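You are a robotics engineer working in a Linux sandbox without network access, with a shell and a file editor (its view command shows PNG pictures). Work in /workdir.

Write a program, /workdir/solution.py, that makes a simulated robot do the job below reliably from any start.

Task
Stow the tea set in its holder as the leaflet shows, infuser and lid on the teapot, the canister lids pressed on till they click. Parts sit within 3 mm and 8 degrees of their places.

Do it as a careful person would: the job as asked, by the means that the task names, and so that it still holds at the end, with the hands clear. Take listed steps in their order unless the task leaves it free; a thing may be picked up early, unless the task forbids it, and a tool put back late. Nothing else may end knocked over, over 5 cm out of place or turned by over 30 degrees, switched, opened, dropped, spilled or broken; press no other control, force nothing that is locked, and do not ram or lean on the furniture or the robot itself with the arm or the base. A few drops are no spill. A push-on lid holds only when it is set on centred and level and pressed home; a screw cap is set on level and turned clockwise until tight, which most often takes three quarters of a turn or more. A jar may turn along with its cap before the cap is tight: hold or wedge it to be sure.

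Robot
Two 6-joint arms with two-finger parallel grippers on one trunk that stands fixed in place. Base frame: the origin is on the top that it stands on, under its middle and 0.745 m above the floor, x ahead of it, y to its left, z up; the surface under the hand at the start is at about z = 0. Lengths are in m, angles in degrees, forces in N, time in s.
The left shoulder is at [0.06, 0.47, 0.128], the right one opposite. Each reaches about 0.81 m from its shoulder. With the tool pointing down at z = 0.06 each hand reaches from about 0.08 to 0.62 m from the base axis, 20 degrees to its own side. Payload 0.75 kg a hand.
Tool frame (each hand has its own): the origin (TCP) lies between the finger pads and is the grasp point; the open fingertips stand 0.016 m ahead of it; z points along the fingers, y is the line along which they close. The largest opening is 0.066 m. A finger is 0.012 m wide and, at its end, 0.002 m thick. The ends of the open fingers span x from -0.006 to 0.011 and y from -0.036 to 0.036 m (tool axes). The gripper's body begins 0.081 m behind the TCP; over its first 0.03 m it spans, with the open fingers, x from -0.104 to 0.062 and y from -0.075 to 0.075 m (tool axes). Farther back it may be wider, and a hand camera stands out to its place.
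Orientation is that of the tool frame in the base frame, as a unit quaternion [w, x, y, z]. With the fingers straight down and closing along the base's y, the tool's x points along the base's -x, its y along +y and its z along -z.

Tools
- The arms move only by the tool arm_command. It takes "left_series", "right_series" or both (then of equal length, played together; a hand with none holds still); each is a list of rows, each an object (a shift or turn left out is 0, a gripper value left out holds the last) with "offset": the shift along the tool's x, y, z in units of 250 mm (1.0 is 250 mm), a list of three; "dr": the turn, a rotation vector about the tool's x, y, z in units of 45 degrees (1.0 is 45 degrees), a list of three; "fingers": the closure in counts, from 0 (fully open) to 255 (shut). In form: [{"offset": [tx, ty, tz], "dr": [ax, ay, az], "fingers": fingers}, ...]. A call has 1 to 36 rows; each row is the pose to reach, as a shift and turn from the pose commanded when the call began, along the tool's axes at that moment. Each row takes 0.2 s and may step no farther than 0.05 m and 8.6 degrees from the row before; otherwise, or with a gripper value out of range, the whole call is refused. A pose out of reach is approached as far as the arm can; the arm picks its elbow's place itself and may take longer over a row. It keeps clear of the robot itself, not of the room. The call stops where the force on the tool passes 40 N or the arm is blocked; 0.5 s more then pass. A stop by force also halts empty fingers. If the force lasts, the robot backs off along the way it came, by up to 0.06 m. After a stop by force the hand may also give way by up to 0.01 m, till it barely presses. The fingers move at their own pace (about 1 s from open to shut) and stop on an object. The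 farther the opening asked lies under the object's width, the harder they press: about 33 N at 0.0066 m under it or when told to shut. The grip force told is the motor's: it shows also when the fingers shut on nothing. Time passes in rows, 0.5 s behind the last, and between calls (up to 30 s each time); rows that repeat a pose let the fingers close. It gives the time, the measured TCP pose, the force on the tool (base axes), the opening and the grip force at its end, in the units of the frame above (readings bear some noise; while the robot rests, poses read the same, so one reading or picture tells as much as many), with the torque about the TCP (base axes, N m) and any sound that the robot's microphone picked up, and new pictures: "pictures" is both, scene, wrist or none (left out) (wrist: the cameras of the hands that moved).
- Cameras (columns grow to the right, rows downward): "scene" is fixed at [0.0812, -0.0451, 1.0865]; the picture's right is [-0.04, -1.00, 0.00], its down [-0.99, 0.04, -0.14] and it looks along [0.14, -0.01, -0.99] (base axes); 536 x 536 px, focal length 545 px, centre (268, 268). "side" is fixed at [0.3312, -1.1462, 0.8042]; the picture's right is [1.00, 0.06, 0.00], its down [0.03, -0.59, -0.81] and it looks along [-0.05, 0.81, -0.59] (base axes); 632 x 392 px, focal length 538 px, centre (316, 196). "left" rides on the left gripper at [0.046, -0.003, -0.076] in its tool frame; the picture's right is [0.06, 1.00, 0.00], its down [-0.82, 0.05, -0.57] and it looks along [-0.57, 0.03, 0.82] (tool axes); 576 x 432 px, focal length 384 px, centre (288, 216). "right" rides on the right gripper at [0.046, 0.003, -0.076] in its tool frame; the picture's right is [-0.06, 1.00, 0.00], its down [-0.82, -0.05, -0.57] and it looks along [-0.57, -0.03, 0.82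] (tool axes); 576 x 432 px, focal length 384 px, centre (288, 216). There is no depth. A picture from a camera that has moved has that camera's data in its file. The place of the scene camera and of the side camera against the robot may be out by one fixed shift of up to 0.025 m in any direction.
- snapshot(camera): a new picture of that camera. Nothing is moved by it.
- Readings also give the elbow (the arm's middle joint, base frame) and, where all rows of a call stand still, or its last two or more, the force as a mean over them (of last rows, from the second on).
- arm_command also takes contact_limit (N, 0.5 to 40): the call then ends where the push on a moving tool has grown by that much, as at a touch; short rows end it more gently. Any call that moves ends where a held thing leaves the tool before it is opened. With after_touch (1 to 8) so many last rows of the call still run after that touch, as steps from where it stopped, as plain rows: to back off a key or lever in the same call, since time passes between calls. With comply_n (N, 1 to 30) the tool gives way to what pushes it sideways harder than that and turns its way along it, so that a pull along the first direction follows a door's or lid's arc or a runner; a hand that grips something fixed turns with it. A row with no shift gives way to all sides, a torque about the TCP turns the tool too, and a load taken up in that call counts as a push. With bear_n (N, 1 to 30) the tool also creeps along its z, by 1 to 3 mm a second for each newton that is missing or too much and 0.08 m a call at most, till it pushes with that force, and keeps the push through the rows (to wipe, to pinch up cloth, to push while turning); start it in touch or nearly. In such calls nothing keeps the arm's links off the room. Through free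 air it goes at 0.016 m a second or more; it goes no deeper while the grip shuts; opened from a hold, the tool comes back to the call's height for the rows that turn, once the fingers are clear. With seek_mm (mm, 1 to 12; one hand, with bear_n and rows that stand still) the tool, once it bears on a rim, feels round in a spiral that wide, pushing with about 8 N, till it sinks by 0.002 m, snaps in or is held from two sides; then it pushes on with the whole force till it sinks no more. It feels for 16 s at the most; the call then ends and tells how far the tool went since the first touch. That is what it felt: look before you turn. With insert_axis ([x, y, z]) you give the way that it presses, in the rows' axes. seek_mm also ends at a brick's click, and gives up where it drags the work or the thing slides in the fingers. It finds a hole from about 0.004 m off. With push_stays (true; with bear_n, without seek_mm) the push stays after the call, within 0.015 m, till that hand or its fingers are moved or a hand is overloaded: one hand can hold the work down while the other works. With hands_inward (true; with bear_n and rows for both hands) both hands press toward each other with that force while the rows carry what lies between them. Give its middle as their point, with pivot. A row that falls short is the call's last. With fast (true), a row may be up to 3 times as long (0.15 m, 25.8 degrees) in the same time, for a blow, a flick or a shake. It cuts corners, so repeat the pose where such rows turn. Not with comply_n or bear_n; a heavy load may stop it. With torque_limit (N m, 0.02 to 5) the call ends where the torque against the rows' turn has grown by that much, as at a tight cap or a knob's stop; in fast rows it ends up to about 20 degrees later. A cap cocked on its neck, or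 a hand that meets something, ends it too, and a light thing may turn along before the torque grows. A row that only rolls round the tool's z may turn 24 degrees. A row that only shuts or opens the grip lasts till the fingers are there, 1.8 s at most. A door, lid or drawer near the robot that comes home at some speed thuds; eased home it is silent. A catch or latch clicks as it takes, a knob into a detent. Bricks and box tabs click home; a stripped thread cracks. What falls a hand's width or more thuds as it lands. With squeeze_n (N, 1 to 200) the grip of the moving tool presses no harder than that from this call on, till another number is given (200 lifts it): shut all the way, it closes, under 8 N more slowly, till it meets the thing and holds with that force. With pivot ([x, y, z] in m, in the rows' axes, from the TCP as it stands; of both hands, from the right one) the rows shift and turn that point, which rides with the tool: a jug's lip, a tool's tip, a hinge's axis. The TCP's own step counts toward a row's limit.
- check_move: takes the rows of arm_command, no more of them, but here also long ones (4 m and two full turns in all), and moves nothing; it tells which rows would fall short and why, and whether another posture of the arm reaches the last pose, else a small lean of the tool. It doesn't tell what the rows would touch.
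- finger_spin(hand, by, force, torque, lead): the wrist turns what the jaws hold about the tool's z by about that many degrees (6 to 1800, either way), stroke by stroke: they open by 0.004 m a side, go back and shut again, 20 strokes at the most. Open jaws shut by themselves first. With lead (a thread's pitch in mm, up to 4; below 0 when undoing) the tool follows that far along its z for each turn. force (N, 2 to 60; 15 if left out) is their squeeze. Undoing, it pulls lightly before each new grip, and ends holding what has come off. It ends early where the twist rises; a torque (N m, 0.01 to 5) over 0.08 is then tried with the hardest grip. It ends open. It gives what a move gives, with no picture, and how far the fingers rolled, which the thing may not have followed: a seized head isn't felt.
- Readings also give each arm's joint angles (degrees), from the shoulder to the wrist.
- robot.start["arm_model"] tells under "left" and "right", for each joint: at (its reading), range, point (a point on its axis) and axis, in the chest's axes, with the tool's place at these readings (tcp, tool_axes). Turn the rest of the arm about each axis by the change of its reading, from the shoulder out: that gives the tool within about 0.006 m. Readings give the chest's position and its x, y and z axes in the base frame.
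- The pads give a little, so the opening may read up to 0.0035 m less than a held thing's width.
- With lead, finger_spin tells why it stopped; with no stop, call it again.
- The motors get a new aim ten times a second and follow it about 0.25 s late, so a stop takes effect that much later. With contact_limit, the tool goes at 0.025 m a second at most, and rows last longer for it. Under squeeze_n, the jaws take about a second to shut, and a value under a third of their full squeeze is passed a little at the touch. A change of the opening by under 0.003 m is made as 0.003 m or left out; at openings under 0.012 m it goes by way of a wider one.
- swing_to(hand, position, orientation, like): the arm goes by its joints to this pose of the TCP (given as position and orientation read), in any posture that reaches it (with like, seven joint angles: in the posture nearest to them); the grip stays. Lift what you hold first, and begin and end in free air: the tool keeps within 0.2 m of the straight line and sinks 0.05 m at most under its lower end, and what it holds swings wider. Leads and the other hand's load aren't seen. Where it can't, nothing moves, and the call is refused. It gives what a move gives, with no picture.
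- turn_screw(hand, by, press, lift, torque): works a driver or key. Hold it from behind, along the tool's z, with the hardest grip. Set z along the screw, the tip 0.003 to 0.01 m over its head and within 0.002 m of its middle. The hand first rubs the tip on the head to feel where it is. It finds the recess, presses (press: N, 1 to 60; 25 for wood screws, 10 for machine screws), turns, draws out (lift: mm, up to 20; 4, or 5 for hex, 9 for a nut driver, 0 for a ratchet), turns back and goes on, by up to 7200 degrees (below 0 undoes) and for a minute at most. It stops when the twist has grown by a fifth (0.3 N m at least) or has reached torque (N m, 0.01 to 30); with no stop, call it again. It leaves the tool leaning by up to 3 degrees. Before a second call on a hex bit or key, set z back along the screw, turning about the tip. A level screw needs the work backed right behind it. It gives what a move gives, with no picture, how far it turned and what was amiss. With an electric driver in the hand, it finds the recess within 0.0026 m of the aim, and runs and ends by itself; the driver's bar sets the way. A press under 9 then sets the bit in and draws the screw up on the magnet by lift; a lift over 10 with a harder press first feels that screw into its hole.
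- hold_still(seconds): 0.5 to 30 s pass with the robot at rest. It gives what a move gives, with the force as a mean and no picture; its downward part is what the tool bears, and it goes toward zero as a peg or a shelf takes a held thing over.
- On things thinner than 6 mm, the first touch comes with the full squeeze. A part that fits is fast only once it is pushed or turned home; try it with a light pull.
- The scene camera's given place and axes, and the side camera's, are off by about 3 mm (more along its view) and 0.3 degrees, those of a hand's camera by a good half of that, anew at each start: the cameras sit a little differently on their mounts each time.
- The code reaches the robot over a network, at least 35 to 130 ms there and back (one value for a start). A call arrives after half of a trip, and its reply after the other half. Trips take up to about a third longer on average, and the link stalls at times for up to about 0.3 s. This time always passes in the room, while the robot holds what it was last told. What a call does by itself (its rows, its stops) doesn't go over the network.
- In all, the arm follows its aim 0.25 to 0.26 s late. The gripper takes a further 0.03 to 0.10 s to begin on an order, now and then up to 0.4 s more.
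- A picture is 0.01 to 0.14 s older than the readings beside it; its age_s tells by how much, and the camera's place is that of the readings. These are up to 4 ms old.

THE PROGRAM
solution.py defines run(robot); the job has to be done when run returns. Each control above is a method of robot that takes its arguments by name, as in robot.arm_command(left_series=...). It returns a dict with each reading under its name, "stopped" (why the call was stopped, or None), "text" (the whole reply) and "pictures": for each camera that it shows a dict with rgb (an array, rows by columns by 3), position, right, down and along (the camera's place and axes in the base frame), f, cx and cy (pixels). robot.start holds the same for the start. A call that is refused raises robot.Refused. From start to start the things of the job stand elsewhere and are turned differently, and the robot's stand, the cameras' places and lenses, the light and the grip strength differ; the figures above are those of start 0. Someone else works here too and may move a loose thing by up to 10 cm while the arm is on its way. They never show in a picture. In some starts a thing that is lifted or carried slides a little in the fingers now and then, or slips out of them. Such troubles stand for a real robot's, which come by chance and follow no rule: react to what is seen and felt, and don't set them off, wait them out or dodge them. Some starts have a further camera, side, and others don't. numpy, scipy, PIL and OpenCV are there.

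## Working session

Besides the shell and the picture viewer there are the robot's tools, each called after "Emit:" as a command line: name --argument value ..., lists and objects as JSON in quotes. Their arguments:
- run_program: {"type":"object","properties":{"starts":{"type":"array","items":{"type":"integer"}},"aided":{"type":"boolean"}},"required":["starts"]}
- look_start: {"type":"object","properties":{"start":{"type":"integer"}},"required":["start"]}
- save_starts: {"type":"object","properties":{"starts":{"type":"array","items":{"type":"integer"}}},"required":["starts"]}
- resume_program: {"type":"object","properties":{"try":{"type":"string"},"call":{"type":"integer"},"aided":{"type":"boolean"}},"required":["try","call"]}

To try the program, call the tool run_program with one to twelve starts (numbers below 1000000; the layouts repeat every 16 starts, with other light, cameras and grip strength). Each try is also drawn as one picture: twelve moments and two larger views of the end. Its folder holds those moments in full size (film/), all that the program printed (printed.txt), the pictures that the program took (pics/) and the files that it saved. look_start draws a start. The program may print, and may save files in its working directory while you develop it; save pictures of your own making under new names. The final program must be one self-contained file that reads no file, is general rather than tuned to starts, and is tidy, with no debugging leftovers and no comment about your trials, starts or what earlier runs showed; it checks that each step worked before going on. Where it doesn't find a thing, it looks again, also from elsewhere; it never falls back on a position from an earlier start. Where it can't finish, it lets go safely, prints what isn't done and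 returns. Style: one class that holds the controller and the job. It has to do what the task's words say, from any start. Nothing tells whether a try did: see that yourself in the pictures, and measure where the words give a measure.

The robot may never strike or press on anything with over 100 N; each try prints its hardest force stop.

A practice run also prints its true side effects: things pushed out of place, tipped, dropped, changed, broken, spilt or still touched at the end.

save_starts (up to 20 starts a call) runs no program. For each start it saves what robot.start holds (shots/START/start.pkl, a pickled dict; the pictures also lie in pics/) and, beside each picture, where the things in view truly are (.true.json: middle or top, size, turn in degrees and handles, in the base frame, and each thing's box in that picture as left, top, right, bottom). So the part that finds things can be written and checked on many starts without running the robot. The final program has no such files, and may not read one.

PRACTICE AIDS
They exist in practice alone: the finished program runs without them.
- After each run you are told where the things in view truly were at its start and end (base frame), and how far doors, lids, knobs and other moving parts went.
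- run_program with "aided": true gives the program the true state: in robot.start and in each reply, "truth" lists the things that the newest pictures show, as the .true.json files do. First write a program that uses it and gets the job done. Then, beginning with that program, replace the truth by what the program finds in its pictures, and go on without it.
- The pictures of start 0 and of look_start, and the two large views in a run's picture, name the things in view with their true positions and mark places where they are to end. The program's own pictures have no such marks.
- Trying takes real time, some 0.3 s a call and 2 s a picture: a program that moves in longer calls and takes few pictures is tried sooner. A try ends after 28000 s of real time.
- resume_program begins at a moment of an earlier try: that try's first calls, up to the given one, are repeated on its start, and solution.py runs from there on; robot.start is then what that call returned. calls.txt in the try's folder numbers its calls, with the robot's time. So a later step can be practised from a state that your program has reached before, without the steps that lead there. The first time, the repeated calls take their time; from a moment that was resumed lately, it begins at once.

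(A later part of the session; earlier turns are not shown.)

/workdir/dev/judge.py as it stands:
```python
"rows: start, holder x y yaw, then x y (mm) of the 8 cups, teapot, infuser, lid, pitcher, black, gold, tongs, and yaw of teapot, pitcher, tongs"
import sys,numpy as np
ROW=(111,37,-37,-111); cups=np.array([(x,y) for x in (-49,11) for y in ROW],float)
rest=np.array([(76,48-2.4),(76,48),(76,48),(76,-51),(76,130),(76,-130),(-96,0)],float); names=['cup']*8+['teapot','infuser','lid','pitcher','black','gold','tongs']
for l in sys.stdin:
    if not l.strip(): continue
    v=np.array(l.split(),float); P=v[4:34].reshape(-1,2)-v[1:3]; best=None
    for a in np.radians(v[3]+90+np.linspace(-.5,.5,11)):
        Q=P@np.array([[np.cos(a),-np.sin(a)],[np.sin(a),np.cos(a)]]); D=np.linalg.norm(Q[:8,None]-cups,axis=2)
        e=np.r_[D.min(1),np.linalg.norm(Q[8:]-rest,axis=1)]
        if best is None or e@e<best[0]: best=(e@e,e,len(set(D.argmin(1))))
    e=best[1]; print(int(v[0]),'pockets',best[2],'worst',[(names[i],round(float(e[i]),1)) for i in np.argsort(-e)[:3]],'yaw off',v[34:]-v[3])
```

Emit:
run_program --starts '[124,125,126,127,128,129,130,131,132,133,134,135]'

```text
start 124: the program ran to its end; ended at 969 s after 599 calls; force stops 0; side effects: none; picture: runs/037_start124/film.png
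truly, at the start (base frame, m): tea set holder middle [0.348, 0.113, 0.015], turned -89.0 degrees; tasting cup middle [0.134, 0.582, 0.018], turned 14.0 degrees; aroma cup middle [0.228, 0.373, 0.025], turned -137.0 degrees; tasting cup middle [0.21, 0.529, 0.018], turned -179.0 degrees; aroma cup middle [0.09, 0.147, 0.025], turned -72.0 degrees; tasting cup middle [0.444, -0.144, 0.018], turned 0.0 degrees; aroma cup middle [0.189, -0.047, 0.025], turned 24.0 degrees; tasting cup middle [0.226, -0.122, 0.018], turned 120.0 degrees; aroma cup middle [0.101, -0.018, 0.025], turned 164.0 degrees; clay teapot middle [0.48, 0.522, 0.023], turned 45.0 degrees; tea infuser middle [0.412, 0.381, 0.019], turned 110.0 degrees; teapot lid middle [0.107, 0.229, 0.013], turned 7.0 degrees; tea pitcher middle [0.067, -0.122, 0.03], turned -163.0 degrees; black tea canister middle [0.103, -0.21, 0.03], turned -144.0 degrees; gold tea canister middle [0.254, -0.238, 0.03], turned -168.0 degrees; pair of tea tongs middle [0.186, 0.141, 0.008], turned -84.0 degrees
truly, at the end (base frame, m): tea set holder middle [0.349, 0.113, 0.015], turned -89.0 degrees; tasting cup middle [0.296, 0.221, 0.034], turned -45.0 degrees; aroma cup middle [0.357, 0.223, 0.037], turned -120.0 degrees; tasting cup middle [0.299, 0.149, 0.034], turned 107.0 degrees; aroma cup middle [0.359, 0.15, 0.037], turned 5.0 degrees; tasting cup middle [0.303, 0.001, 0.034], turned -14.0 degrees; aroma cup middle [0.363, 0.0, 0.037], turned 57.0 degrees; tasting cup middle [0.301, 0.075, 0.034], turned 106.0 degrees; aroma cup middle [0.361, 0.075, 0.037], turned -180.0 degrees; clay teapot middle [0.423, 0.16, 0.035], turned -89.0 degrees; tea infuser middle [0.423, 0.163, 0.048], turned 81.0 degrees; teapot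 lid middle [0.423, 0.162, 0.073], turned 54.0 degrees; tea pitcher middle [0.427, 0.063, 0.042], turned -90.0 degrees; black tea canister middle [0.421, 0.244, 0.042], turned -113.0 degrees; gold tea canister middle [0.428, -0.015, 0.042], turned -166.0 degrees; pair of tea tongs middle [0.253, 0.111, 0.032], turned -88.0 degrees
Setback: the pitcher is not where it was.
Setback: the pitcher is turned otherwise than it seemed.
Setback: the black canister is not where it was.
The tea set is stowed.

start 125: the program ran to its end; ended at 948 s after 605 calls; force stops 0; side effects: none; picture: runs/037_start125/film.png
truly, at the start (base frame, m): tea set holder middle [0.357, 0.012, 0.015], turned -95.0 degrees; tasting cup middle [0.324, 0.378, 0.018], turned 160.0 degrees; aroma cup middle [0.084, 0.083, 0.025], turned 45.0 degrees; tasting cup middle [0.064, 0.306, 0.018], turned -174.0 degrees; aroma cup middle [0.099, -0.154, 0.025], turned -17.0 degrees; tasting cup middle [0.332, -0.229, 0.018], turned -71.0 degrees; aroma cup middle [0.469, -0.211, 0.025], turned -177.0 degrees; tasting cup middle [0.16, -0.071, 0.018], turned 16.0 degrees; aroma cup middle [0.186, -0.362, 0.025], turned 108.0 degrees; clay teapot middle [0.433, 0.27, 0.023], turned -108.0 degrees; tea infuser middle [0.339, 0.287, 0.019], turned -93.0 degrees; teapot lid middle [0.223, 0.394, 0.013], turned 24.0 degrees; tea pitcher middle [0.162, 0.032, 0.03], turned -163.0 degrees; black tea canister middle [0.128, -0.275, 0.03], turned -103.0 degrees; gold tea canister middle [0.532, -0.273, 0.03], turned 169.0 degrees; pair of tea tongs middle [0.154, 0.201, 0.008], turned 113.0 degrees
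truly, at the end (base frame, m): tea set holder middle [0.357, 0.012, 0.015], turned -95.0 degrees; tasting cup middle [0.317, 0.127, 0.034], turned 140.0 degrees; aroma cup middle [0.378, 0.122, 0.037], turned 99.0 degrees; tasting cup middle [0.311, 0.053, 0.034], turned -118.0 degrees; aroma cup middle [0.371, 0.049, 0.037], turned -66.0 degrees; tasting cup middle [0.301, -0.094, 0.034], turned -75.0 degrees; aroma cup middle [0.364, -0.025, 0.037], turned 148.0 degrees; tasting cup middle [0.306, -0.023, 0.034], turned 56.0 degrees; aroma cup middle [0.36, -0.099, 0.037], turned 73.0 degrees; clay teapot middle [0.436, 0.051, 0.035], turned -94.0 degrees; tea infuser middle [0.437, 0.054, 0.048], turned -114.0 degrees; teapot lid middle [0.437, 0.055, 0.073], turned 5.0 degrees; tea pitcher middle [0.429, -0.043, 0.042], turned -94.0 degrees; black tea canister middle [0.443, 0.135, 0.042], turned -93.0 degrees; gold tea canister middle [0.423, -0.123, 0.042], turned -166.0 degrees; pair of tea tongs middle [0.262, 0.021, 0.032], turned -94.0 degrees
The tea set is stowed.

start 126: the program ran to its end; ended at 883 s after 568 calls; force stops 0; side effects: none; picture: runs/037_start126/film.png
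truly, at the start (base frame, m): tea set holder middle [0.357, 0.108, 0.015], turned -99.0 degrees; tasting cup middle [0.243, 0.495, 0.018], turned -119.0 degrees; aroma cup middle [0.157, 0.308, 0.025], turned -152.0 degrees; tasting cup middle [0.474, 0.509, 0.018], turned -30.0 degrees; aroma cup middle [0.106, 0.206, 0.025], turned -32.0 degrees; tasting cup middle [0.343, -0.353, 0.018], turned -37.0 degrees; aroma cup middle [0.107, -0.111, 0.025], turned -170.0 degrees; tasting cup middle [0.551, -0.168, 0.018], turned -127.0 degrees; aroma cup middle [0.169, -0.331, 0.025], turned 145.0 degrees; clay teapot middle [0.414, 0.394, 0.023], turned 41.0 degrees; tea infuser middle [0.233, 0.349, 0.019], turned -98.0 degrees; teapot lid middle [0.266, 0.419, 0.013], turned -156.0 degrees; tea pitcher middle [0.354, -0.139, 0.03], turned 86.0 degrees; black tea canister middle [0.203, -0.14, 0.03], turned -149.0 degrees; gold tea canister middle [0.436, -0.163, 0.03], turned 175.0 degrees; pair of tea tongs middle [0.138, 0.015, 0.008], turned 64.0 degrees
truly, at the end (base frame, m): tea set holder middle [0.357, 0.108, 0.015], turned -99.0 degrees; tasting cup middle [0.315, 0.152, 0.034], turned -158.0 degrees; aroma cup middle [0.385, 0.215, 0.037], turned -115.0 degrees; tasting cup middle [0.328, 0.225, 0.034], turned -70.0 degrees; aroma cup middle [0.373, 0.143, 0.037], turned 20.0 degrees; tasting cup middle [0.29, 0.007, 0.034], turned -31.0 degrees; aroma cup middle [0.362, 0.07, 0.037], turned -149.0 degrees; tasting cup middle [0.303, 0.079, 0.034], turned -105.0 degrees; aroma cup middle [0.35, -0.003, 0.037], turned -164.0 degrees; clay teapot middle [0.439, 0.14, 0.035], turned -101.0 degrees; tea infuser middle [0.439, 0.144, 0.048], turned -109.0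 degrees; teapot lid middle [0.438, 0.144, 0.073], turned 180.0 degrees; tea pitcher middle [0.423, 0.046, 0.042], turned -99.0 degrees; black tea canister middle [0.454, 0.224, 0.042], turned -143.0 degrees; gold tea canister middle [0.41, -0.032, 0.042], turned -179.0 degrees; pair of tea tongs middle [0.263, 0.122, 0.032], turned -100.0 degrees
The tea set is stowed.

start 127: the program ran to its end; ended at 906 s after 577 calls; force stops 0; side effects: none; picture: runs/037_start127/film.png
truly, at the start (base frame, m): tea set holder middle [0.366, 0.124, 0.015], turned -91.0 degrees; tasting cup middle [0.313, 0.402, 0.018], turned 77.0 degrees; aroma cup middle [0.202, 0.565, 0.025], turned 90.0 degrees; tasting cup middle [0.078, 0.305, 0.018], turned 37.0 degrees; aroma cup middle [0.153, 0.312, 0.025], turned 56.0 degrees; tasting cup middle [0.287, -0.142, 0.018], turned 170.0 degrees; aroma cup middle [0.474, -0.19, 0.025], turned 133.0 degrees; tasting cup middle [0.072, 0.127, 0.018], turned -55.0 degrees; aroma cup middle [0.184, -0.092, 0.025], turned 114.0 degrees; clay teapot middle [0.341, 0.559, 0.023], turned -63.0 degrees; tea infuser middle [0.433, 0.335, 0.019], turned 152.0 degrees; teapot lid middle [0.46, 0.458, 0.013], turned -86.0 degrees; tea pitcher middle [0.286, -0.345, 0.03], turned -158.0 degrees; black tea canister middle [0.139, -0.284, 0.03], turned 28.0 degrees; gold tea canister middle [0.458, -0.311, 0.03], turned -3.0 degrees; pair of tea tongs middle [0.158, 0.149, 0.008], turned 76.0 degrees
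truly, at the end (base frame, m): tea set holder middle [0.366, 0.124, 0.015], turned -91.0 degrees; tasting cup middle [0.319, 0.236, 0.034], turned 61.0 degrees; aroma cup middle [0.379, 0.235, 0.037], turned 44.0 degrees; tasting cup middle [0.319, 0.163, 0.034], turned 80.0 degrees; aroma cup middle [0.378, 0.161, 0.037], turned 100.0 degrees; tasting cup middle [0.315, 0.015, 0.034], turned 153.0 degrees; aroma cup middle [0.374, 0.013, 0.037], turned 132.0 degrees; tasting cup middle [0.316, 0.088, 0.034], turned -12.0 degrees; aroma cup middle [0.377, 0.085, 0.037], turned 143.0 degrees; clay teapot middle [0.443, 0.167, 0.035], turned -91.0 degrees; tea infuser middle [0.444, 0.171, 0.048], turned 133.0 degrees; teapot lid middle [0.443, 0.171, 0.073], turned -118.0 degrees; tea pitcher middle [0.441, 0.074, 0.042], turned -91.0 degrees; black tea canister middle [0.445, 0.253, 0.042], turned 59.0 degrees; gold tea canister middle [0.44, -0.007, 0.042], turned 26.0 degrees; pair of tea tongs middle [0.271, 0.127, 0.032], turned -91.0 degrees
Setback: the left arm cannot reach that far.
The tea set is stowed.

start 128: the program ran to its end; ended at 947 s after 593 calls; force stops 0; side effects: none; picture: runs/037_start128/film.png
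truly, at the start (base frame, m): tea set holder middle [0.347, 0.02, 0.015], turned -90.0 degrees; tasting cup middle [0.003, 0.323, 0.018], turned 171.0 degrees; aroma cup middle [0.091, 0.307, 0.025], turned 47.0 degrees; tasting cup middle [0.203, 0.278, 0.018], turned 6.0 degrees; aroma cup middle [0.181, 0.074, 0.025], turned 17.0 degrees; tasting cup middle [0.226, -0.249, 0.018], turned -35.0 degrees; aroma cup middle [0.542, -0.303, 0.025], turned 108.0 degrees; tasting cup middle [0.223, -0.441, 0.018], turned -53.0 degrees; aroma cup middle [0.401, -0.303, 0.025], turned 118.0 degrees; clay teapot middle [0.445, 0.279, 0.023], turned -162.0 degrees; tea infuser middle [0.238, 0.357, 0.019], turned 109.0 degrees; teapot lid middle [0.16, 0.152, 0.013], turned -84.0 degrees; tea pitcher middle [0.365, -0.233, 0.03], turned 17.0 degrees; black tea canister middle [0.426, -0.406, 0.03], turned -47.0 degrees; gold tea canister middle [0.132, -0.187, 0.03], turned -1.0 degrees; pair of tea tongs middle [0.311, 0.314, 0.008], turned -101.0 degrees
truly, at the end (base frame, m): tea set holder middle [0.347, 0.02, 0.015], turned -90.0 degrees; tasting cup middle [0.299, 0.132, 0.034], turned -113.0 degrees; aroma cup middle [0.359, 0.131, 0.037], turned 108.0 degrees; tasting cup middle [0.299, 0.058, 0.034], turned 36.0 degrees; aroma cup middle [0.358, 0.057, 0.037], turned 77.0 degrees; tasting cup middle [0.297, -0.017, 0.034], turned -71.0 degrees; aroma cup middle [0.359, -0.016, 0.037], turned 108.0 degrees; tasting cup middle [0.299, -0.091, 0.034], turned -38.0 degrees; aroma cup middle [0.357, -0.091, 0.037], turned 103.0 degrees; clay teapot middle [0.423, 0.065, 0.035], turned -90.0 degrees; tea infuser middle [0.422, 0.069, 0.048], turned 92.0 degrees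; teapot lid middle [0.423, 0.068, 0.073], turned -54.0 degrees; tea pitcher middle [0.423, -0.031, 0.042], turned -90.0 degrees; black tea canister middle [0.424, 0.15, 0.042], turned 28.0 degrees; gold tea canister middle [0.424, -0.11, 0.042], turned -33.0 degrees; pair of tea tongs middle [0.25, 0.021, 0.032], turned -90.0 degrees
Setback: the black lid is not where it was.
The tea set is stowed.

start 129: the program ran to its end; ended at 1080 s after 681 calls; force stops 0; side effects: none; picture: runs/037_start129/film.png
truly, at the start (base frame, m): tea set holder middle [0.368, -0.017, 0.015], turned -93.0 degrees; tasting cup middle [0.047, 0.312, 0.018], turned 102.0 degrees; aroma cup middle [0.271, 0.514, 0.025], turned -118.0 degrees; tasting cup middle [0.312, 0.314, 0.018], turned -155.0 degrees; aroma cup middle [0.433, 0.436, 0.025], turned -19.0 degrees; tasting cup middle [0.266, -0.288, 0.018], turned -2.0 degrees; aroma cup middle [0.326, -0.38, 0.025], turned -59.0 degrees; tasting cup middle [0.335, -0.483, 0.018], turned 4.0 degrees; aroma cup middle [0.242, -0.225, 0.025], turned 89.0 degrees; clay teapot middle [0.426, 0.281, 0.023], turned -7.0 degrees; tea infuser middle [0.188, 0.254, 0.019], turned 23.0 degrees; teapot lid middle [0.108, 0.074, 0.013], turned 115.0 degrees; tea pitcher middle [0.15, -0.279, 0.03], turned 34.0 degrees; black tea canister middle [0.347, -0.275, 0.03], turned 8.0 degrees; gold tea canister middle [0.044, -0.286, 0.03], turned -121.0 degrees; pair of tea tongs middle [0.155, -0.062, 0.008], turned 83.0 degrees
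truly, at the end (base frame, m): tea set holder middle [0.368, -0.017, 0.015], turned -93.0 degrees; tasting cup middle [0.322, 0.024, 0.034], turned 173.0 degrees; aroma cup middle [0.387, 0.093, 0.037], turned -152.0 degrees; tasting cup middle [0.326, 0.097, 0.034], turned -158.0 degrees; aroma cup middle [0.382, 0.019, 0.037], turned -35.0 degrees; tasting cup middle [0.317, -0.05, 0.034], turned -20.0 degrees; aroma cup middle [0.372, -0.128, 0.037], turned -63.0 degrees; tasting cup middle [0.313, -0.125, 0.034], turned 30.0 degrees; aroma cup middle [0.377, -0.054, 0.037], turned 39.0 degrees; clay teapot middle [0.447, 0.024, 0.035], turned -94.0 degrees; tea infuser middle [0.447, 0.026, 0.048], turned 35.0 degrees; teapot lid middle [0.446, 0.026, 0.073], turned 156.0 degrees; tea pitcher middle [0.442, -0.072, 0.042], turned -93.0 degrees; black tea canister middle [0.452, 0.108, 0.042], turned 49.0 degrees; gold tea canister middle [0.437, -0.151, 0.042], turned 176.0 degrees; pair of tea tongs middle [0.273, -0.009, 0.032], turned -93.0 degrees
Setback: the tasting cup 2 does not sit right.
Setback: the tongs does not sit right.
The tea set is stowed.

start 130: the program ran to its end; ended at 947 s after 614 calls; force stops 0; side effects: none; picture: runs/037_start130/film.png
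truly, at the start (base frame, m): tea set holder middle [0.356, -0.001, 0.015], turned -89.0 degrees; tasting cup middle [0.146, 0.321, 0.018], turned -18.0 degrees; aroma cup middle [0.186, -0.063, 0.025], turned 170.0 degrees; tasting cup middle [0.113, -0.069, 0.018], turned -164.0 degrees; aroma cup middle [0.246, 0.402, 0.025], turned -147.0 degrees; tasting cup middle [0.032, -0.275, 0.018], turned 145.0 degrees; aroma cup middle [-0.013, -0.087, 0.025], turned -66.0 degrees; tasting cup middle [0.527, -0.327, 0.018], turned -51.0 degrees; aroma cup middle [0.236, -0.509, 0.025], turned 15.0 degrees; clay teapot middle [0.558, 0.293, 0.023], turned -5.0 degrees; tea infuser middle [0.19, 0.519, 0.019], turned -94.0 degrees; teapot lid middle [0.456, 0.231, 0.013], turned -123.0 degrees; tea pitcher middle [0.428, -0.229, 0.03], turned -94.0 degrees; black tea canister middle [0.414, -0.34, 0.03], turned 132.0 degrees; gold tea canister middle [0.27, -0.215, 0.03], turned -160.0 degrees; pair of tea tongs middle [0.056, 0.116, 0.008], turned -27.0 degrees
truly, at the end (base frame, m): tea set holder middle [0.356, -0.001, 0.015], turned -89.0 degrees; tasting cup middle [0.306, 0.11, 0.034], turned 13.0 degrees; aroma cup middle [0.366, 0.036, 0.037], turned -129.0 degrees; tasting cup middle [0.306, 0.034, 0.034], turned -117.0 degrees; aroma cup middle [0.365, 0.109, 0.037], turned -146.0 degrees; tasting cup middle [0.308, -0.039, 0.034], turned 100.0 degrees; aroma cup middle [0.367, -0.038, 0.037], turned 179.0 degrees; tasting cup middle [0.308, -0.112, 0.034], turned -21.0 degrees; aroma cup middle [0.369, -0.112, 0.037], turned 46.0 degrees; clay teapot middle [0.432, 0.044, 0.035], turned -89.0 degrees; tea infuser middle [0.432, 0.048, 0.048], turned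 103.0 degrees; teapot lid middle [0.431, 0.048, 0.073], turned -137.0 degrees; tea pitcher middle [0.433, -0.052, 0.042], turned -88.0 degrees; black tea canister middle [0.431, 0.129, 0.042], turned -150.0 degrees; gold tea canister middle [0.434, -0.13, 0.042], turned -161.0 degrees; pair of tea tongs middle [0.261, -0.003, 0.032], turned -89.0 degrees
The tea set is stowed.

start 131: the program ran to its end; ended at 999 s after 616 calls; force stops 0; side effects: none; picture: runs/037_start131/film.png
truly, at the start (base frame, m): tea set holder middle [0.366, 0.047, 0.015], turned -86.0 degrees; tasting cup middle [0.085, 0.162, 0.018], turned -155.0 degrees; aroma cup middle [0.178, 0.361, 0.025], turned 100.0 degrees; tasting cup middle [0.078, -0.102, 0.018], turned -115.0 degrees; aroma cup middle [0.289, 0.259, 0.025], turned 65.0 degrees; tasting cup middle [0.315, -0.304, 0.018], turned -145.0 degrees; aroma cup middle [0.254, -0.19, 0.025], turned -14.0 degrees; tasting cup middle [0.466, -0.177, 0.018], turned 116.0 degrees; aroma cup middle [0.254, -0.374, 0.025], turned 107.0 degrees; clay teapot middle [0.343, 0.337, 0.023], turned -12.0 degrees; tea infuser middle [0.448, 0.316, 0.019], turned -117.0 degrees; teapot lid middle [0.247, 0.438, 0.013], turned -124.0 degrees; tea pitcher middle [0.472, -0.27, 0.03], turned 107.0 degrees; black tea canister middle [0.242, -0.454, 0.03], turned -14.0 degrees; gold tea canister middle [0.329, -0.211, 0.03], turned -84.0 degrees; pair of tea tongs middle [-0.001, 0.216, 0.008], turned 114.0 degrees
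truly, at the end (base frame, m): tea set holder middle [0.366, 0.047, 0.015], turned -86.0 degrees; tasting cup middle [0.31, 0.153, 0.034], turned -90.0 degrees; aroma cup middle [0.37, 0.158, 0.037], turned 149.0 degrees; tasting cup middle [0.314, 0.079, 0.034], turned -142.0 degrees; aroma cup middle [0.374, 0.085, 0.037], turned 99.0 degrees; tasting cup middle [0.326, -0.066, 0.034], turned -140.0 degrees; aroma cup middle [0.381, 0.011, 0.037], turned -39.0 degrees; tasting cup middle [0.321, 0.007, 0.034], turned 105.0 degrees; aroma cup middle [0.385, -0.063, 0.037], turned 96.0 degrees; clay teapot middle [0.439, 0.097, 0.035], turned -86.0 degrees; tea infuser middle [0.44, 0.099, 0.048], turned -128.0 degrees; teapot lid middle [0.44, 0.099, 0.073], turned -150.0 degrees; tea pitcher middle [0.447, 0.001, 0.042], turned -87.0 degrees; black tea canister middle [0.433, 0.181, 0.042], turned 80.0 degrees; gold tea canister middle [0.452, -0.077, 0.042], turned -80.0 degrees; pair of tea tongs middle [0.272, 0.038, 0.032], turned -86.0 degrees
Setback: the right arm cannot reach that far.
The tea set is stowed.

start 132: the program ran to its end; ended at 907 s after 575 calls; force stops 0; side effects: none; picture: runs/037_start132/film.png
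truly, at the start (base frame, m): tea set holder middle [0.36, -0.038, 0.015], turned -90.0 degrees; tasting cup middle [0.148, 0.295, 0.018], turned -165.0 degrees; aroma cup middle [0.109, 0.219, 0.025], turned 19.0 degrees; tasting cup middle [0.462, 0.415, 0.018], turned -153.0 degrees; aroma cup middle [0.131, 0.09, 0.025], turned 5.0 degrees; tasting cup middle [0.117, -0.083, 0.018], turned -131.0 degrees; aroma cup middle [0.427, -0.268, 0.025], turned 28.0 degrees; tasting cup middle [0.126, -0.328, 0.018], turned 67.0 degrees; aroma cup middle [0.33, -0.521, 0.025], turned -36.0 degrees; clay teapot middle [0.321, 0.229, 0.023], turned -11.0 degrees; tea infuser middle [0.222, 0.306, 0.019], turned -176.0 degrees; teapot lid middle [0.4, 0.321, 0.013], turned -88.0 degrees; tea pitcher middle [0.226, -0.302, 0.03], turned 6.0 degrees; black tea canister middle [0.324, -0.343, 0.03], turned 116.0 degrees; gold tea canister middle [0.478, -0.36, 0.03], turned 166.0 degrees; pair of tea tongs middle [0.195, -0.029, 0.008], turned -104.0 degrees
truly, at the end (base frame, m): tea set holder middle [0.36, -0.038, 0.015], turned -90.0 degrees; tasting cup middle [0.311, -0.002, 0.034], turned -119.0 degrees; aroma cup middle [0.371, 0.072, 0.037], turned 95.0 degrees; tasting cup middle [0.31, 0.073, 0.034], turned -167.0 degrees; aroma cup middle [0.371, 0.001, 0.037], turned -26.0 degrees; tasting cup middle [0.312, -0.074, 0.034], turned -177.0 degrees; aroma cup middle [0.371, -0.074, 0.037], turned 13.0 degrees; tasting cup middle [0.312, -0.149, 0.034], turned 8.0 degrees; aroma cup middle [0.372, -0.148, 0.037], turned -6.0 degrees; clay teapot middle [0.436, 0.007, 0.035], turned -90.0 degrees; tea infuser middle [0.436, 0.011, 0.048], turned 168.0 degrees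; teapot lid middle [0.436, 0.011, 0.073], turned -117.0 degrees; tea pitcher middle [0.437, -0.087, 0.042], turned -89.0 degrees; black tea canister middle [0.435, 0.093, 0.042], turned 116.0 degrees; gold tea canister middle [0.437, -0.166, 0.042], turned -179.0 degrees; pair of tea tongs middle [0.265, -0.04, 0.032], turned -90.0 degrees
The tea set is stowed.

start 133: the program ran to its end; ended at 1009 s after 631 calls; force stops 0; side effects: none; picture: runs/037_start133/film.png
truly, at the start (base frame, m): tea set holder middle [0.377, -0.088, 0.015], turned -91.0 degrees; tasting cup middle [0.11, 0.193, 0.018], turned 13.0 degrees; aroma cup middle [0.2, -0.024, 0.025], turned -59.0 degrees; tasting cup middle [0.292, 0.153, 0.018], turned 30.0 degrees; aroma cup middle [0.421, 0.148, 0.025], turned -130.0 degrees; tasting cup middle [0.376, -0.592, 0.018], turned -136.0 degrees; aroma cup middle [0.336, -0.352, 0.025], turned -115.0 degrees; tasting cup middle [0.029, -0.279, 0.018], turned 88.0 degrees; aroma cup middle [0.272, -0.316, 0.025], turned 94.0 degrees; clay teapot middle [0.209, 0.432, 0.023], turned 44.0 degrees; tea infuser middle [0.251, 0.256, 0.019], turned 175.0 degrees; teapot lid middle [0.453, 0.26, 0.013], turned -166.0 degrees; tea pitcher middle [0.201, -0.184, 0.03], turned 82.0 degrees; black tea canister middle [0.183, -0.258, 0.03], turned 124.0 degrees; gold tea canister middle [0.536, -0.396, 0.03], turned -88.0 degrees; pair of tea tongs middle [0.143, 0.077, 0.008], turned 161.0 degrees
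truly, at the end (base frame, m): tea set holder middle [0.377, -0.088, 0.015], turned -91.0 degrees; tasting cup middle [0.33, 0.024, 0.034], turned 72.0 degrees; aroma cup middle [0.389, -0.052, 0.037], turned -106.0 degrees; tasting cup middle [0.329, -0.051, 0.034], turned 44.0 degrees; aroma cup middle [0.389, 0.024, 0.037], turned -101.0 degrees; tasting cup middle [0.327, -0.198, 0.034], turned -92.0 degrees; aroma cup middle [0.387, -0.199, 0.037], turned -131.0 degrees; tasting cup middle [0.328, -0.123, 0.034], turned 40.0 degrees; aroma cup middle [0.388, -0.124, 0.037], turned 78.0 degrees; clay teapot middle [0.454, -0.044, 0.035], turned -91.0 degrees; tea infuser middle [0.452, -0.04, 0.048], turned -142.0 degrees; teapot lid middle [0.453, -0.04, 0.073], turned -152.0 degrees; tea pitcher middle [0.453, -0.139, 0.042], turned -90.0 degrees; black tea canister middle [0.455, 0.041, 0.042], turned -43.0 degrees; gold tea canister middle [0.452, -0.219, 0.042], turned -73.0 degrees; pair of tea tongs middle [0.28, -0.086, 0.032], turned -91.0 degrees
The tea set is stowed.

start 134: the program ran to its end; ended at 928 s after 606 calls; force stops 0; side effects: none; picture: runs/037_start134/film.png
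truly, at the start (base frame, m): tea set holder middle [0.353, 0.036, 0.015], turned -96.0 degrees; tasting cup middle [0.234, 0.284, 0.018], turned 124.0 degrees; aroma cup middle [0.146, 0.284, 0.025], turned -70.0 degrees; tasting cup middle [0.101, 0.183, 0.018], turned 75.0 degrees; aroma cup middle [0.272, 0.362, 0.025], turned 59.0 degrees; tasting cup middle [0.013, -0.314, 0.018], turned 141.0 degrees; aroma cup middle [0.192, -0.2, 0.025], turned 145.0 degrees; tasting cup middle [0.109, -0.22, 0.018], turned -142.0 degrees; aroma cup middle [0.124, 0.014, 0.025], turned -173.0 degrees; clay teapot middle [0.383, 0.33, 0.023], turned 28.0 degrees; tea infuser middle [0.225, 0.462, 0.019], turned -149.0 degrees; teapot lid middle [0.368, 0.431, 0.013], turned -56.0 degrees; tea pitcher middle [0.114, -0.09, 0.03], turned 79.0 degrees; black tea canister middle [0.218, -0.448, 0.03], turned 159.0 degrees; gold tea canister middle [0.265, -0.275, 0.03], turned -171.0 degrees; pair of tea tongs middle [0.179, 0.041, 0.008], turned -85.0 degrees
truly, at the end (base frame, m): tea set holder middle [0.353, 0.036, 0.015], turned -96.0 degrees; tasting cup middle [0.317, 0.151, 0.034], turned 132.0 degrees; aroma cup middle [0.369, 0.07, 0.037], turned -31.0 degrees; tasting cup middle [0.308, 0.078, 0.034], turned 99.0 degrees; aroma cup middle [0.376, 0.145, 0.037], turned 68.0 degrees; tasting cup middle [0.292, -0.068, 0.034], turned 74.0 degrees; aroma cup middle [0.353, -0.075, 0.037], turned 93.0 degrees; tasting cup middle [0.301, 0.005, 0.034], turned 166.0 degrees; aroma cup middle [0.36, -0.004, 0.037], turned 166.0 degrees; clay teapot middle [0.433, 0.072, 0.035], turned -97.0 degrees; tea infuser middle [0.434, 0.074, 0.048], turned 159.0 degrees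; teapot lid middle [0.434, 0.074, 0.073], turned -108.0 degrees; tea pitcher middle [0.423, -0.023, 0.042], turned -97.0 degrees; black tea canister middle [0.444, 0.156, 0.042], turned -146.0 degrees; gold tea canister middle [0.415, -0.102, 0.042], turned -162.0 degrees; pair of tea tongs middle [0.258, 0.048, 0.032], turned -96.0 degrees
The tea set is stowed.

start 135: the program ran to its end; ended at 932 s after 612 calls; force stops 0; side effects: none; picture: runs/037_start135/film.png
truly, at the start (base frame, m): tea set holder middle [0.383, 0.122, 0.015], turned -88.0 degrees; tasting cup middle [0.233, 0.439, 0.018], turned -85.0 degrees; aroma cup middle [0.194, 0.334, 0.025], turned 47.0 degrees; tasting cup middle [0.102, 0.322, 0.018], turned -45.0 degrees; aroma cup middle [0.505, 0.475, 0.025], turned 68.0 degrees; tasting cup middle [0.193, -0.297, 0.018], turned -136.0 degrees; aroma cup middle [0.404, -0.141, 0.025], turned -14.0 degrees; tasting cup middle [0.216, -0.146, 0.018], turned -98.0 degrees; aroma cup middle [0.307, -0.182, 0.025], turned -3.0 degrees; clay teapot middle [0.365, 0.371, 0.023], turned 139.0 degrees; tea infuser middle [0.154, 0.57, 0.019], turned -101.0 degrees; teapot lid middle [0.407, 0.482, 0.013], turned 180.0 degrees; tea pitcher middle [0.292, -0.105, 0.03], turned -73.0 degrees; black tea canister middle [0.094, -0.294, 0.03], turned -28.0 degrees; gold tea canister middle [0.5, -0.23, 0.03], turned -56.0 degrees; pair of tea tongs middle [0.062, 0.157, 0.008], turned 82.0 degrees
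truly, at the end (base frame, m): tea set holder middle [0.383, 0.122, 0.015], turned -88.0 degrees; tasting cup middle [0.331, 0.232, 0.034], turned -98.0 degrees; aroma cup middle [0.392, 0.158, 0.037], turned 79.0 degrees; tasting cup middle [0.333, 0.159, 0.034], turned 2.0 degrees; aroma cup middle [0.391, 0.233, 0.037], turned 55.0 degrees; tasting cup middle [0.338, 0.011, 0.034], turned -148.0 degrees; aroma cup middle [0.395, 0.084, 0.037], turned 17.0 degrees; tasting cup middle [0.335, 0.083, 0.034], turned -66.0 degrees; aroma cup middle [0.398, 0.012, 0.037], turned -16.0 degrees; clay teapot middle [0.457, 0.169, 0.035], turned -88.0 degrees; tea infuser middle [0.458, 0.173, 0.048], turned 124.0 degrees; teapot lid middle [0.457, 0.172, 0.073], turned 150.0 degrees; tea pitcher middle [0.461, 0.072, 0.042], turned -88.0 degrees; black tea canister middle [0.456, 0.253, 0.042], turned -12.0 degrees; gold tea canister middle [0.463, -0.006, 0.042], turned -40.0 degrees; pair of tea tongs middle [0.288, 0.12, 0.032], turned -88.0 degrees
Setback: the tongs does not sit right.
The tea set is stowed.
```

```bash
cd /workdir && md5sum solution.py && python dev/judge.py <<'E'
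124 349 113 -89 296 221 357 223 299 149 359 150 303 1 363 0 301 75 361 75 423 160 423 163 423 162 427 63 421 244 428 -15 253 111 -89 -90 -88
125 357 12 -95 317 127 378 122 311 53 371 49 301 -94 364 -25 306 -23 360 -99 436 51 437 54 437 55 429 -43 443 135 423 -123 262 21 -94 -94 -94
126 357 108 -99 315 152 385 215 328 225 373 143 290 7 362 70 303 79 350 -3 439 140 439 144 438 144 423 46 454 224 410 -32 263 122 -101 -99 -100
127 366 124 -91 319 236 379 235 319 163 378 161 315 15 374 13 316 88 377 85 443 167 444 171 443 171 441 74 445 253 440 -7 271 127 -91 -91 -91
128 347 20 -90 299 132 359 131 299 58 358 57 297 -17 359 -16 299 -91 357 -91 423 65 422 69 423 68 423 -31 424 150 424 -110 250 21 -90 -90 -90
129 368 -17 -93 322 24 387 93 326 97 382 19 317 -50 372 -128 313 -125 377 -54 447 24 447 26 446 26 442 -72 452 108 437 -151 273 -9 -94 -93 -93
130 356 -1 -89 306 110 366 36 306 34 365 109 308 -39 367 -38 308 -112 369 -112 432 44 432 48 431 48 433 -52 431 129 434 -130 261 -3 -89 -88 -89
131 366 47 -86 310 153 370 158 314 79 374 85 326 -66 381 11 321 7 385 -63 439 97 440 99 440 99 447 1 433 181 452 -77 272 38 -86 -87 -86
132 360 -38 -90 311 -2 371 72 310 73 371 1 312 -74 371 -74 312 -149 372 -148 436 7 436 11 436 11 437 -87 435 93 437 -166 265 -40 -90 -89 -90
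133 377 -88 -91 330 24 389 -52 329 -51 389 24 327 -198 387 -199 328 -123 388 -124 454 -44 452 -40 453 -40 453 -139 455 41 452 -219 280 -86 -91 -90 -91
134 353 36 -96 317 151 369 70 308 78 376 145 292 -68 353 -75 301 5 360 -4 433 72 434 74 434 74 423 -23 444 156 415 -102 258 48 -97 -97 -96
135 383 122 -88 331 232 392 158 333 159 391 233 338 11 395 84 335 83 398 12 457 169 458 173 457 172 461 72 456 253 463 -6 288 120 -88 -88 -88
E
```

```text
88f55de1beac9592e6c3fc88e22e0015  solution.py
124 pockets 8 worst [('cup', 2.3), ('cup', 2.0), ('cup', 1.3)] yaw off [ 0. -1.  1.]
125 pockets 8 worst [('cup', 2.1), ('pitcher', 1.8), ('cup', 1.8)] yaw off [1. 1. 1.]
126 pockets 8 worst [('lid', 2.0), ('tongs', 1.7), ('cup', 1.5)] yaw off [-2.  0. -1.]
127 pockets 8 worst [('pitcher', 2.6), ('cup', 1.9), ('cup', 1.6)] yaw off [0. 0. 0.]
128 pockets 8 worst [('infuser', 1.6), ('cup', 1.5), ('cup', 1.3)] yaw off [0. 0. 0.]
129 pockets 8 worst [('tongs', 2.3), ('pitcher', 1.4), ('cup', 1.3)] yaw off [-1.  0.  0.]
130 pockets 8 worst [('teapot', 1.6), ('cup', 1.5), ('cup', 1.3)] yaw off [0. 1. 0.]
131 pockets 8 worst [('tongs', 2.8), ('infuser', 2.1), ('lid', 2.1)] yaw off [ 0. -1.  0.]
132 pockets 8 worst [('cup', 1.9), ('cup', 1.6), ('tongs', 1.5)] yaw off [0. 1. 0.]
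133 pockets 8 worst [('infuser', 1.7), ('cup', 1.5), ('tongs', 1.4)] yaw off [0. 1. 0.]
134 pockets 8 worst [('cup', 2.0), ('cup', 1.8), ('cup', 1.7)] yaw off [-1. -1.  0.]
135 pockets 8 worst [('cup', 1.6), ('cup', 1.6), ('cup', 1.4)] yaw off [0. 0. 0.]
```

```bash
cd /workdir && cat dev/judge.py && cat dev/lids.py && python dev/lids.py 037 <<'E'
124 421 244 428 -15
125 443 135 423 -123
126 454 224 410 -32
127 445 253 440 -7
128 424 150 424 -110
129 452 108 437 -151
130 431 129 434 -130
131 433 181 452 -77
132 435 93 437 -166
133 455 41 452 -219
134 444 156 415 -102
135 456 253 463 -6
E
```

```text
"rows: start, holder x y yaw, then x y (mm) of the 8 cups, teapot, infuser, lid, pitcher, black, gold, tongs, and yaw of teapot, pitcher, tongs"
import sys,numpy as np
ROW=(111,37,-37,-111); cups=np.array([(x,y) for x in (-49,11) for y in ROW],float)
rest=np.array([(76,48-2.4),(76,48),(76,48),(76,-51),(76,130),(76,-130),(-96,0)],float); names=['cup']*8+['teapot','infuser','lid','pitcher','black','gold','tongs']
for l in sys.stdin:
    if not l.strip(): continue
    v=np.array(l.split(),float); P=v[4:34].reshape(-1,2)-v[1:3]; best=None
    for a in np.radians(v[3]+90+np.linspace(-.5,.5,11)):
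        Q=P@np.array([[np.cos(a),-np.sin(a)],[np.sin(a),np.cos(a)]]); D=np.linalg.norm(Q[:8,None]-cups,axis=2)
        e=np.r_[D.min(1),np.linalg.norm(Q[8:]-rest,axis=1)]
        if best is None or e@e<best[0]: best=(e@e,e,len(set(D.argmin(1))))
    e=best[1]; print(int(v[0]),'pockets',best[2],'worst',[(names[i],round(float(e[i]),1)) for i in np.argsort(-e)[:3]],'yaw off',v[34:]-v[3])
"close-ups of both canister lids from the last hand pictures of unaided runs; stdin rows: start bx by gx gy (mm)"
import sys,glob,json,numpy as np,cv2
from PIL import Image
tiles=[]
for l in sys.stdin:
    v=l.split()
    if not v: continue
    d=glob.glob(f'/workdir/runs/{sys.argv[1]}_start{v[0]}')[0]
    J=sorted(glob.glob(d+'/pics/*.json'),key=lambda f:int(f.split('/')[-1].split('_')[0]))[-19:]
    for p in np.array(v[1:],float).reshape(2,2)/1e3:
        best=None
        for f in J:
            c=json.load(open(f))
            if 'scene' in f or 'side' in f: continue
            q=np.array([c['right'],c['down'],c['along']])@(np.r_[p,0.066]-c['position']); u=q[:2]/q[2]*c['f']+(c['cx'],c['cy'])
            cost=abs(u[0]-288)/100+q[2]*20+max(0,u[1]-350)/30+max(0,80-u[1])/30
            if q[2]>0.03 and (best is None or cost<best[0]): best=(cost,f,u,c['f']/q[2]*0.048)
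        _,f,u,r=best; im=Image.open(f[:-4]+'png').convert('RGB').crop((u[0]-r,u[1]-r,u[0]+r,u[1]+r)).resize((190,190),Image.LANCZOS)
        im=np.clip((np.array(im)/255.)**0.7*280,0,255).astype(np.uint8); cv2.putText(im,v[0],(3,16),0,0.55,(255,0,0),2); tiles.append(im)
tiles+=[np.zeros_like(tiles[0])]*(-len(tiles)%6)
Image.fromarray(np.vstack([np.hstack(tiles[i:i+6]) for i in range(0,len(tiles),6)])).save('/workdir/v/a.png')
```

View /workdir/v/a.png

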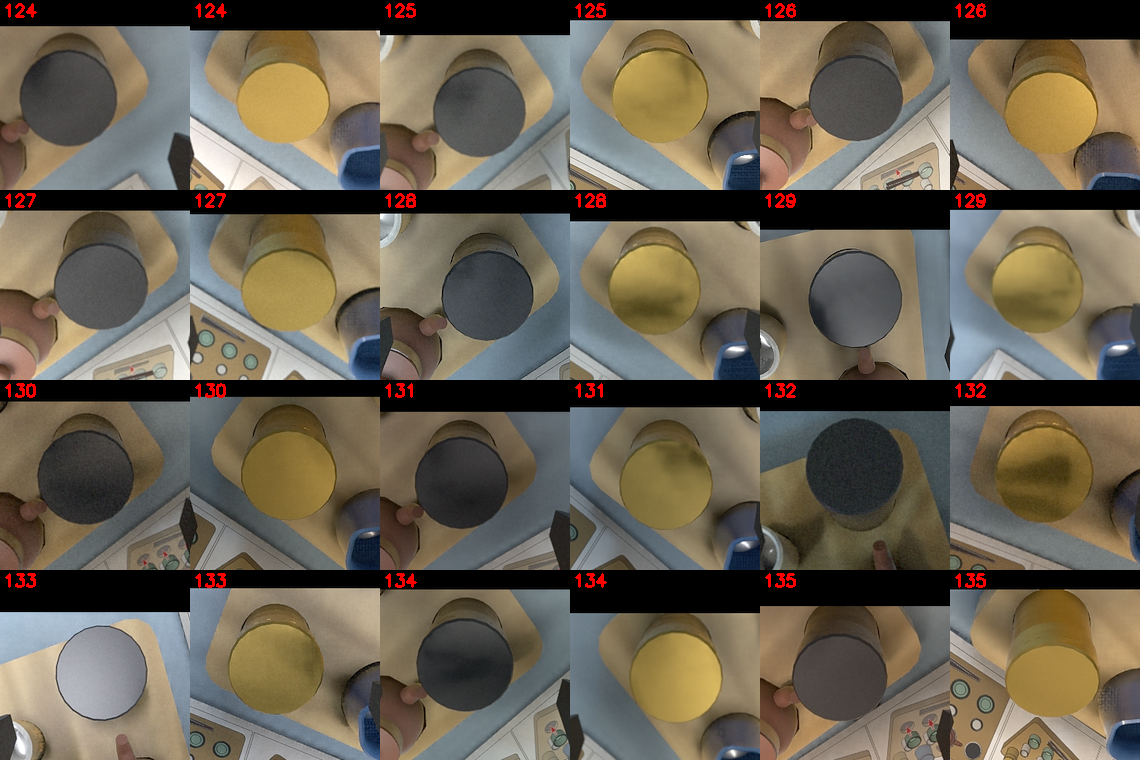

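```bash
cd /workdir && for d in runs/036_start* runs/037_start*; do echo "== $d"; cat $d/printed.txt; done; ls runs/037_start131; grep -il "click" runs/037_start131/*.txt
```

```text
== runs/036_start112
The tea set is stowed.
== runs/036_start113
The tea set is stowed.
== runs/036_start114
Setback: the infuser is not where it was.
The tea set is stowed.
== runs/036_start115
The tea set is stowed.
== runs/036_start116
Setback: the black lid is not where it was.
The tea set is stowed.
== runs/036_start117
Setback: the black canister does not go into its place.
The tea set is stowed.
== runs/036_start118
The tea set is stowed.
== runs/036_start119
Setback: the aroma cup is not where it was.
The tea set is stowed.
== runs/036_start120
The tea set is stowed.
== runs/036_start121
Setback: the teapot is not where it was.
Setback: the pitcher is turned otherwise than it seemed.
The tea set is stowed.
== runs/036_start122
Setback: the infuser is not where it was.
The tea set is stowed.
== runs/036_start123
Setback: the teapot lid is not where it was.
The tea set is stowed.
== runs/037_start124
Setback: the pitcher is not where it was.
Setback: the pitcher is turned otherwise than it seemed.
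Setback: the black canister is not where it was.
The tea set is stowed.
== runs/037_start125
The tea set is stowed.
== runs/037_start126
The tea set is stowed.
== runs/037_start127
Setback: the left arm cannot reach that far.
The tea set is stowed.
== runs/037_start128
Setback: the black lid is not where it was.
The tea set is stowed.
== runs/037_start129
Setback: the tasting cup 2 does not sit right.
Setback: the tongs does not sit right.
The tea set is stowed.
== runs/037_start130
The tea set is stowed.
== runs/037_start131
Setback: the right arm cannot reach that far.
The tea set is stowed.
== runs/037_start132
The tea set is stowed.
== runs/037_start133
The tea set is stowed.
== runs/037_start134
The tea set is stowed.
== runs/037_start135
Setback: the tongs does not sit right.
The tea set is stowed.
calls.txt
film
film.png
pics
printed.txt
solution.py
```

Emit:
save_starts --starts '[120,124,126,127,129,131,134]'

```text
shots/120: start.pkl, pics/000_scene.true.json, pics/000_right.true.json, pics/000_left.true.json, pics/000_side.true.json
shots/124: start.pkl, pics/000_scene.true.json, pics/000_right.true.json, pics/000_left.true.json, pics/000_side.true.json
shots/126: start.pkl, pics/000_scene.true.json, pics/000_right.true.json, pics/000_left.true.json, pics/000_side.true.json
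shots/127: start.pkl, pics/000_scene.true.json, pics/000_right.true.json, pics/000_left.true.json, pics/000_side.true.json
shots/129: start.pkl, pics/000_scene.true.json, pics/000_right.true.json, pics/000_left.true.json, pics/000_side.true.json
shots/131: start.pkl, pics/000_scene.true.json, pics/000_right.true.json, pics/000_left.true.json, pics/000_side.true.json
shots/134: start.pkl, pics/000_scene.true.json, pics/000_right.true.json, pics/000_left.true.json, pics/000_side.true.json
```

```bash
cd /workdir && head -c 600 runs/037_start131/calls.txt; echo; tail -5 runs/037_start131/calls.txt; ls runs/037_start131/film; ls runs/037_start131/pics | tail -5; wc -l solution.py; grep -n "click" solution.py
```

```text
1 1.1 s swing_to
2 5.2 s arm_command
3 6.0 s swing_to
4 9.1 s arm_command
5 9.2 s snapshot
6 13.1 s arm_command
7 13.2 s snapshot
8 16.3 s arm_command
9 16.4 s snapshot
10 20.8 s arm_command
11 20.9 s snapshot
12 24.3 s arm_command
13 24.5 s snapshot
14 27.7 s arm_command
15 27.9 s snapshot
16 31.9 s arm_command
17 32.0 s snapshot
18 36.8 s arm_command
19 37.0 s snapshot
20 40.9 s arm_command
21 44.7 s arm_command
22 44.9 s snapshot
23 47.9 s arm_command
24 48.1 s snapshot
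25 52.5 s arm_command
26 52.6 s snapshot
27 56.0 s arm_command
28 56.2 s snapshot
29 59.0 s arm_command
30 59.1 s snapshot
612 992.2 s arm_command
613 992.3 s snapshot
614 996.5 s arm_command
615 997.8 s arm_command
616 999.0 s arm_command
00_0s.png
01_37s.png
02_73s.png
03_120s.png
04_170s.png
05_235s.png
06_330s.png
07_454s.png
08_625s.png
09_731s.png
10_855s.png
11_999s.png
663_right.png
665_right.json
665_right.png
667_right.json
667_right.png
2030 solution.py
1064:        self.last_seen, self.doubts, self.clicked, self.fallen = {}, Counter(), set(), set()
1080:        if any(sound in str(reply.get("heard")) for sound in ("snap", "click")):
1081:            self.clicked.add(self.filling)
1794:        """Bears down by steps till the click is heard, then takes the load off."""
1796:            if self.filling not in self.clicked:
1825:        One that has been put in anew and still looks a little off is judged more mildly, as is a lid that clicked.
1846:        if fault > 1 + 0.6 * (name in self.clicked) + 0.25 * self.doubts[name]:
1873:        if snaps and name not in self.clicked:
1877:        if not self.is_seated(arm, thing, name) or snaps and name not in self.clicked:
```

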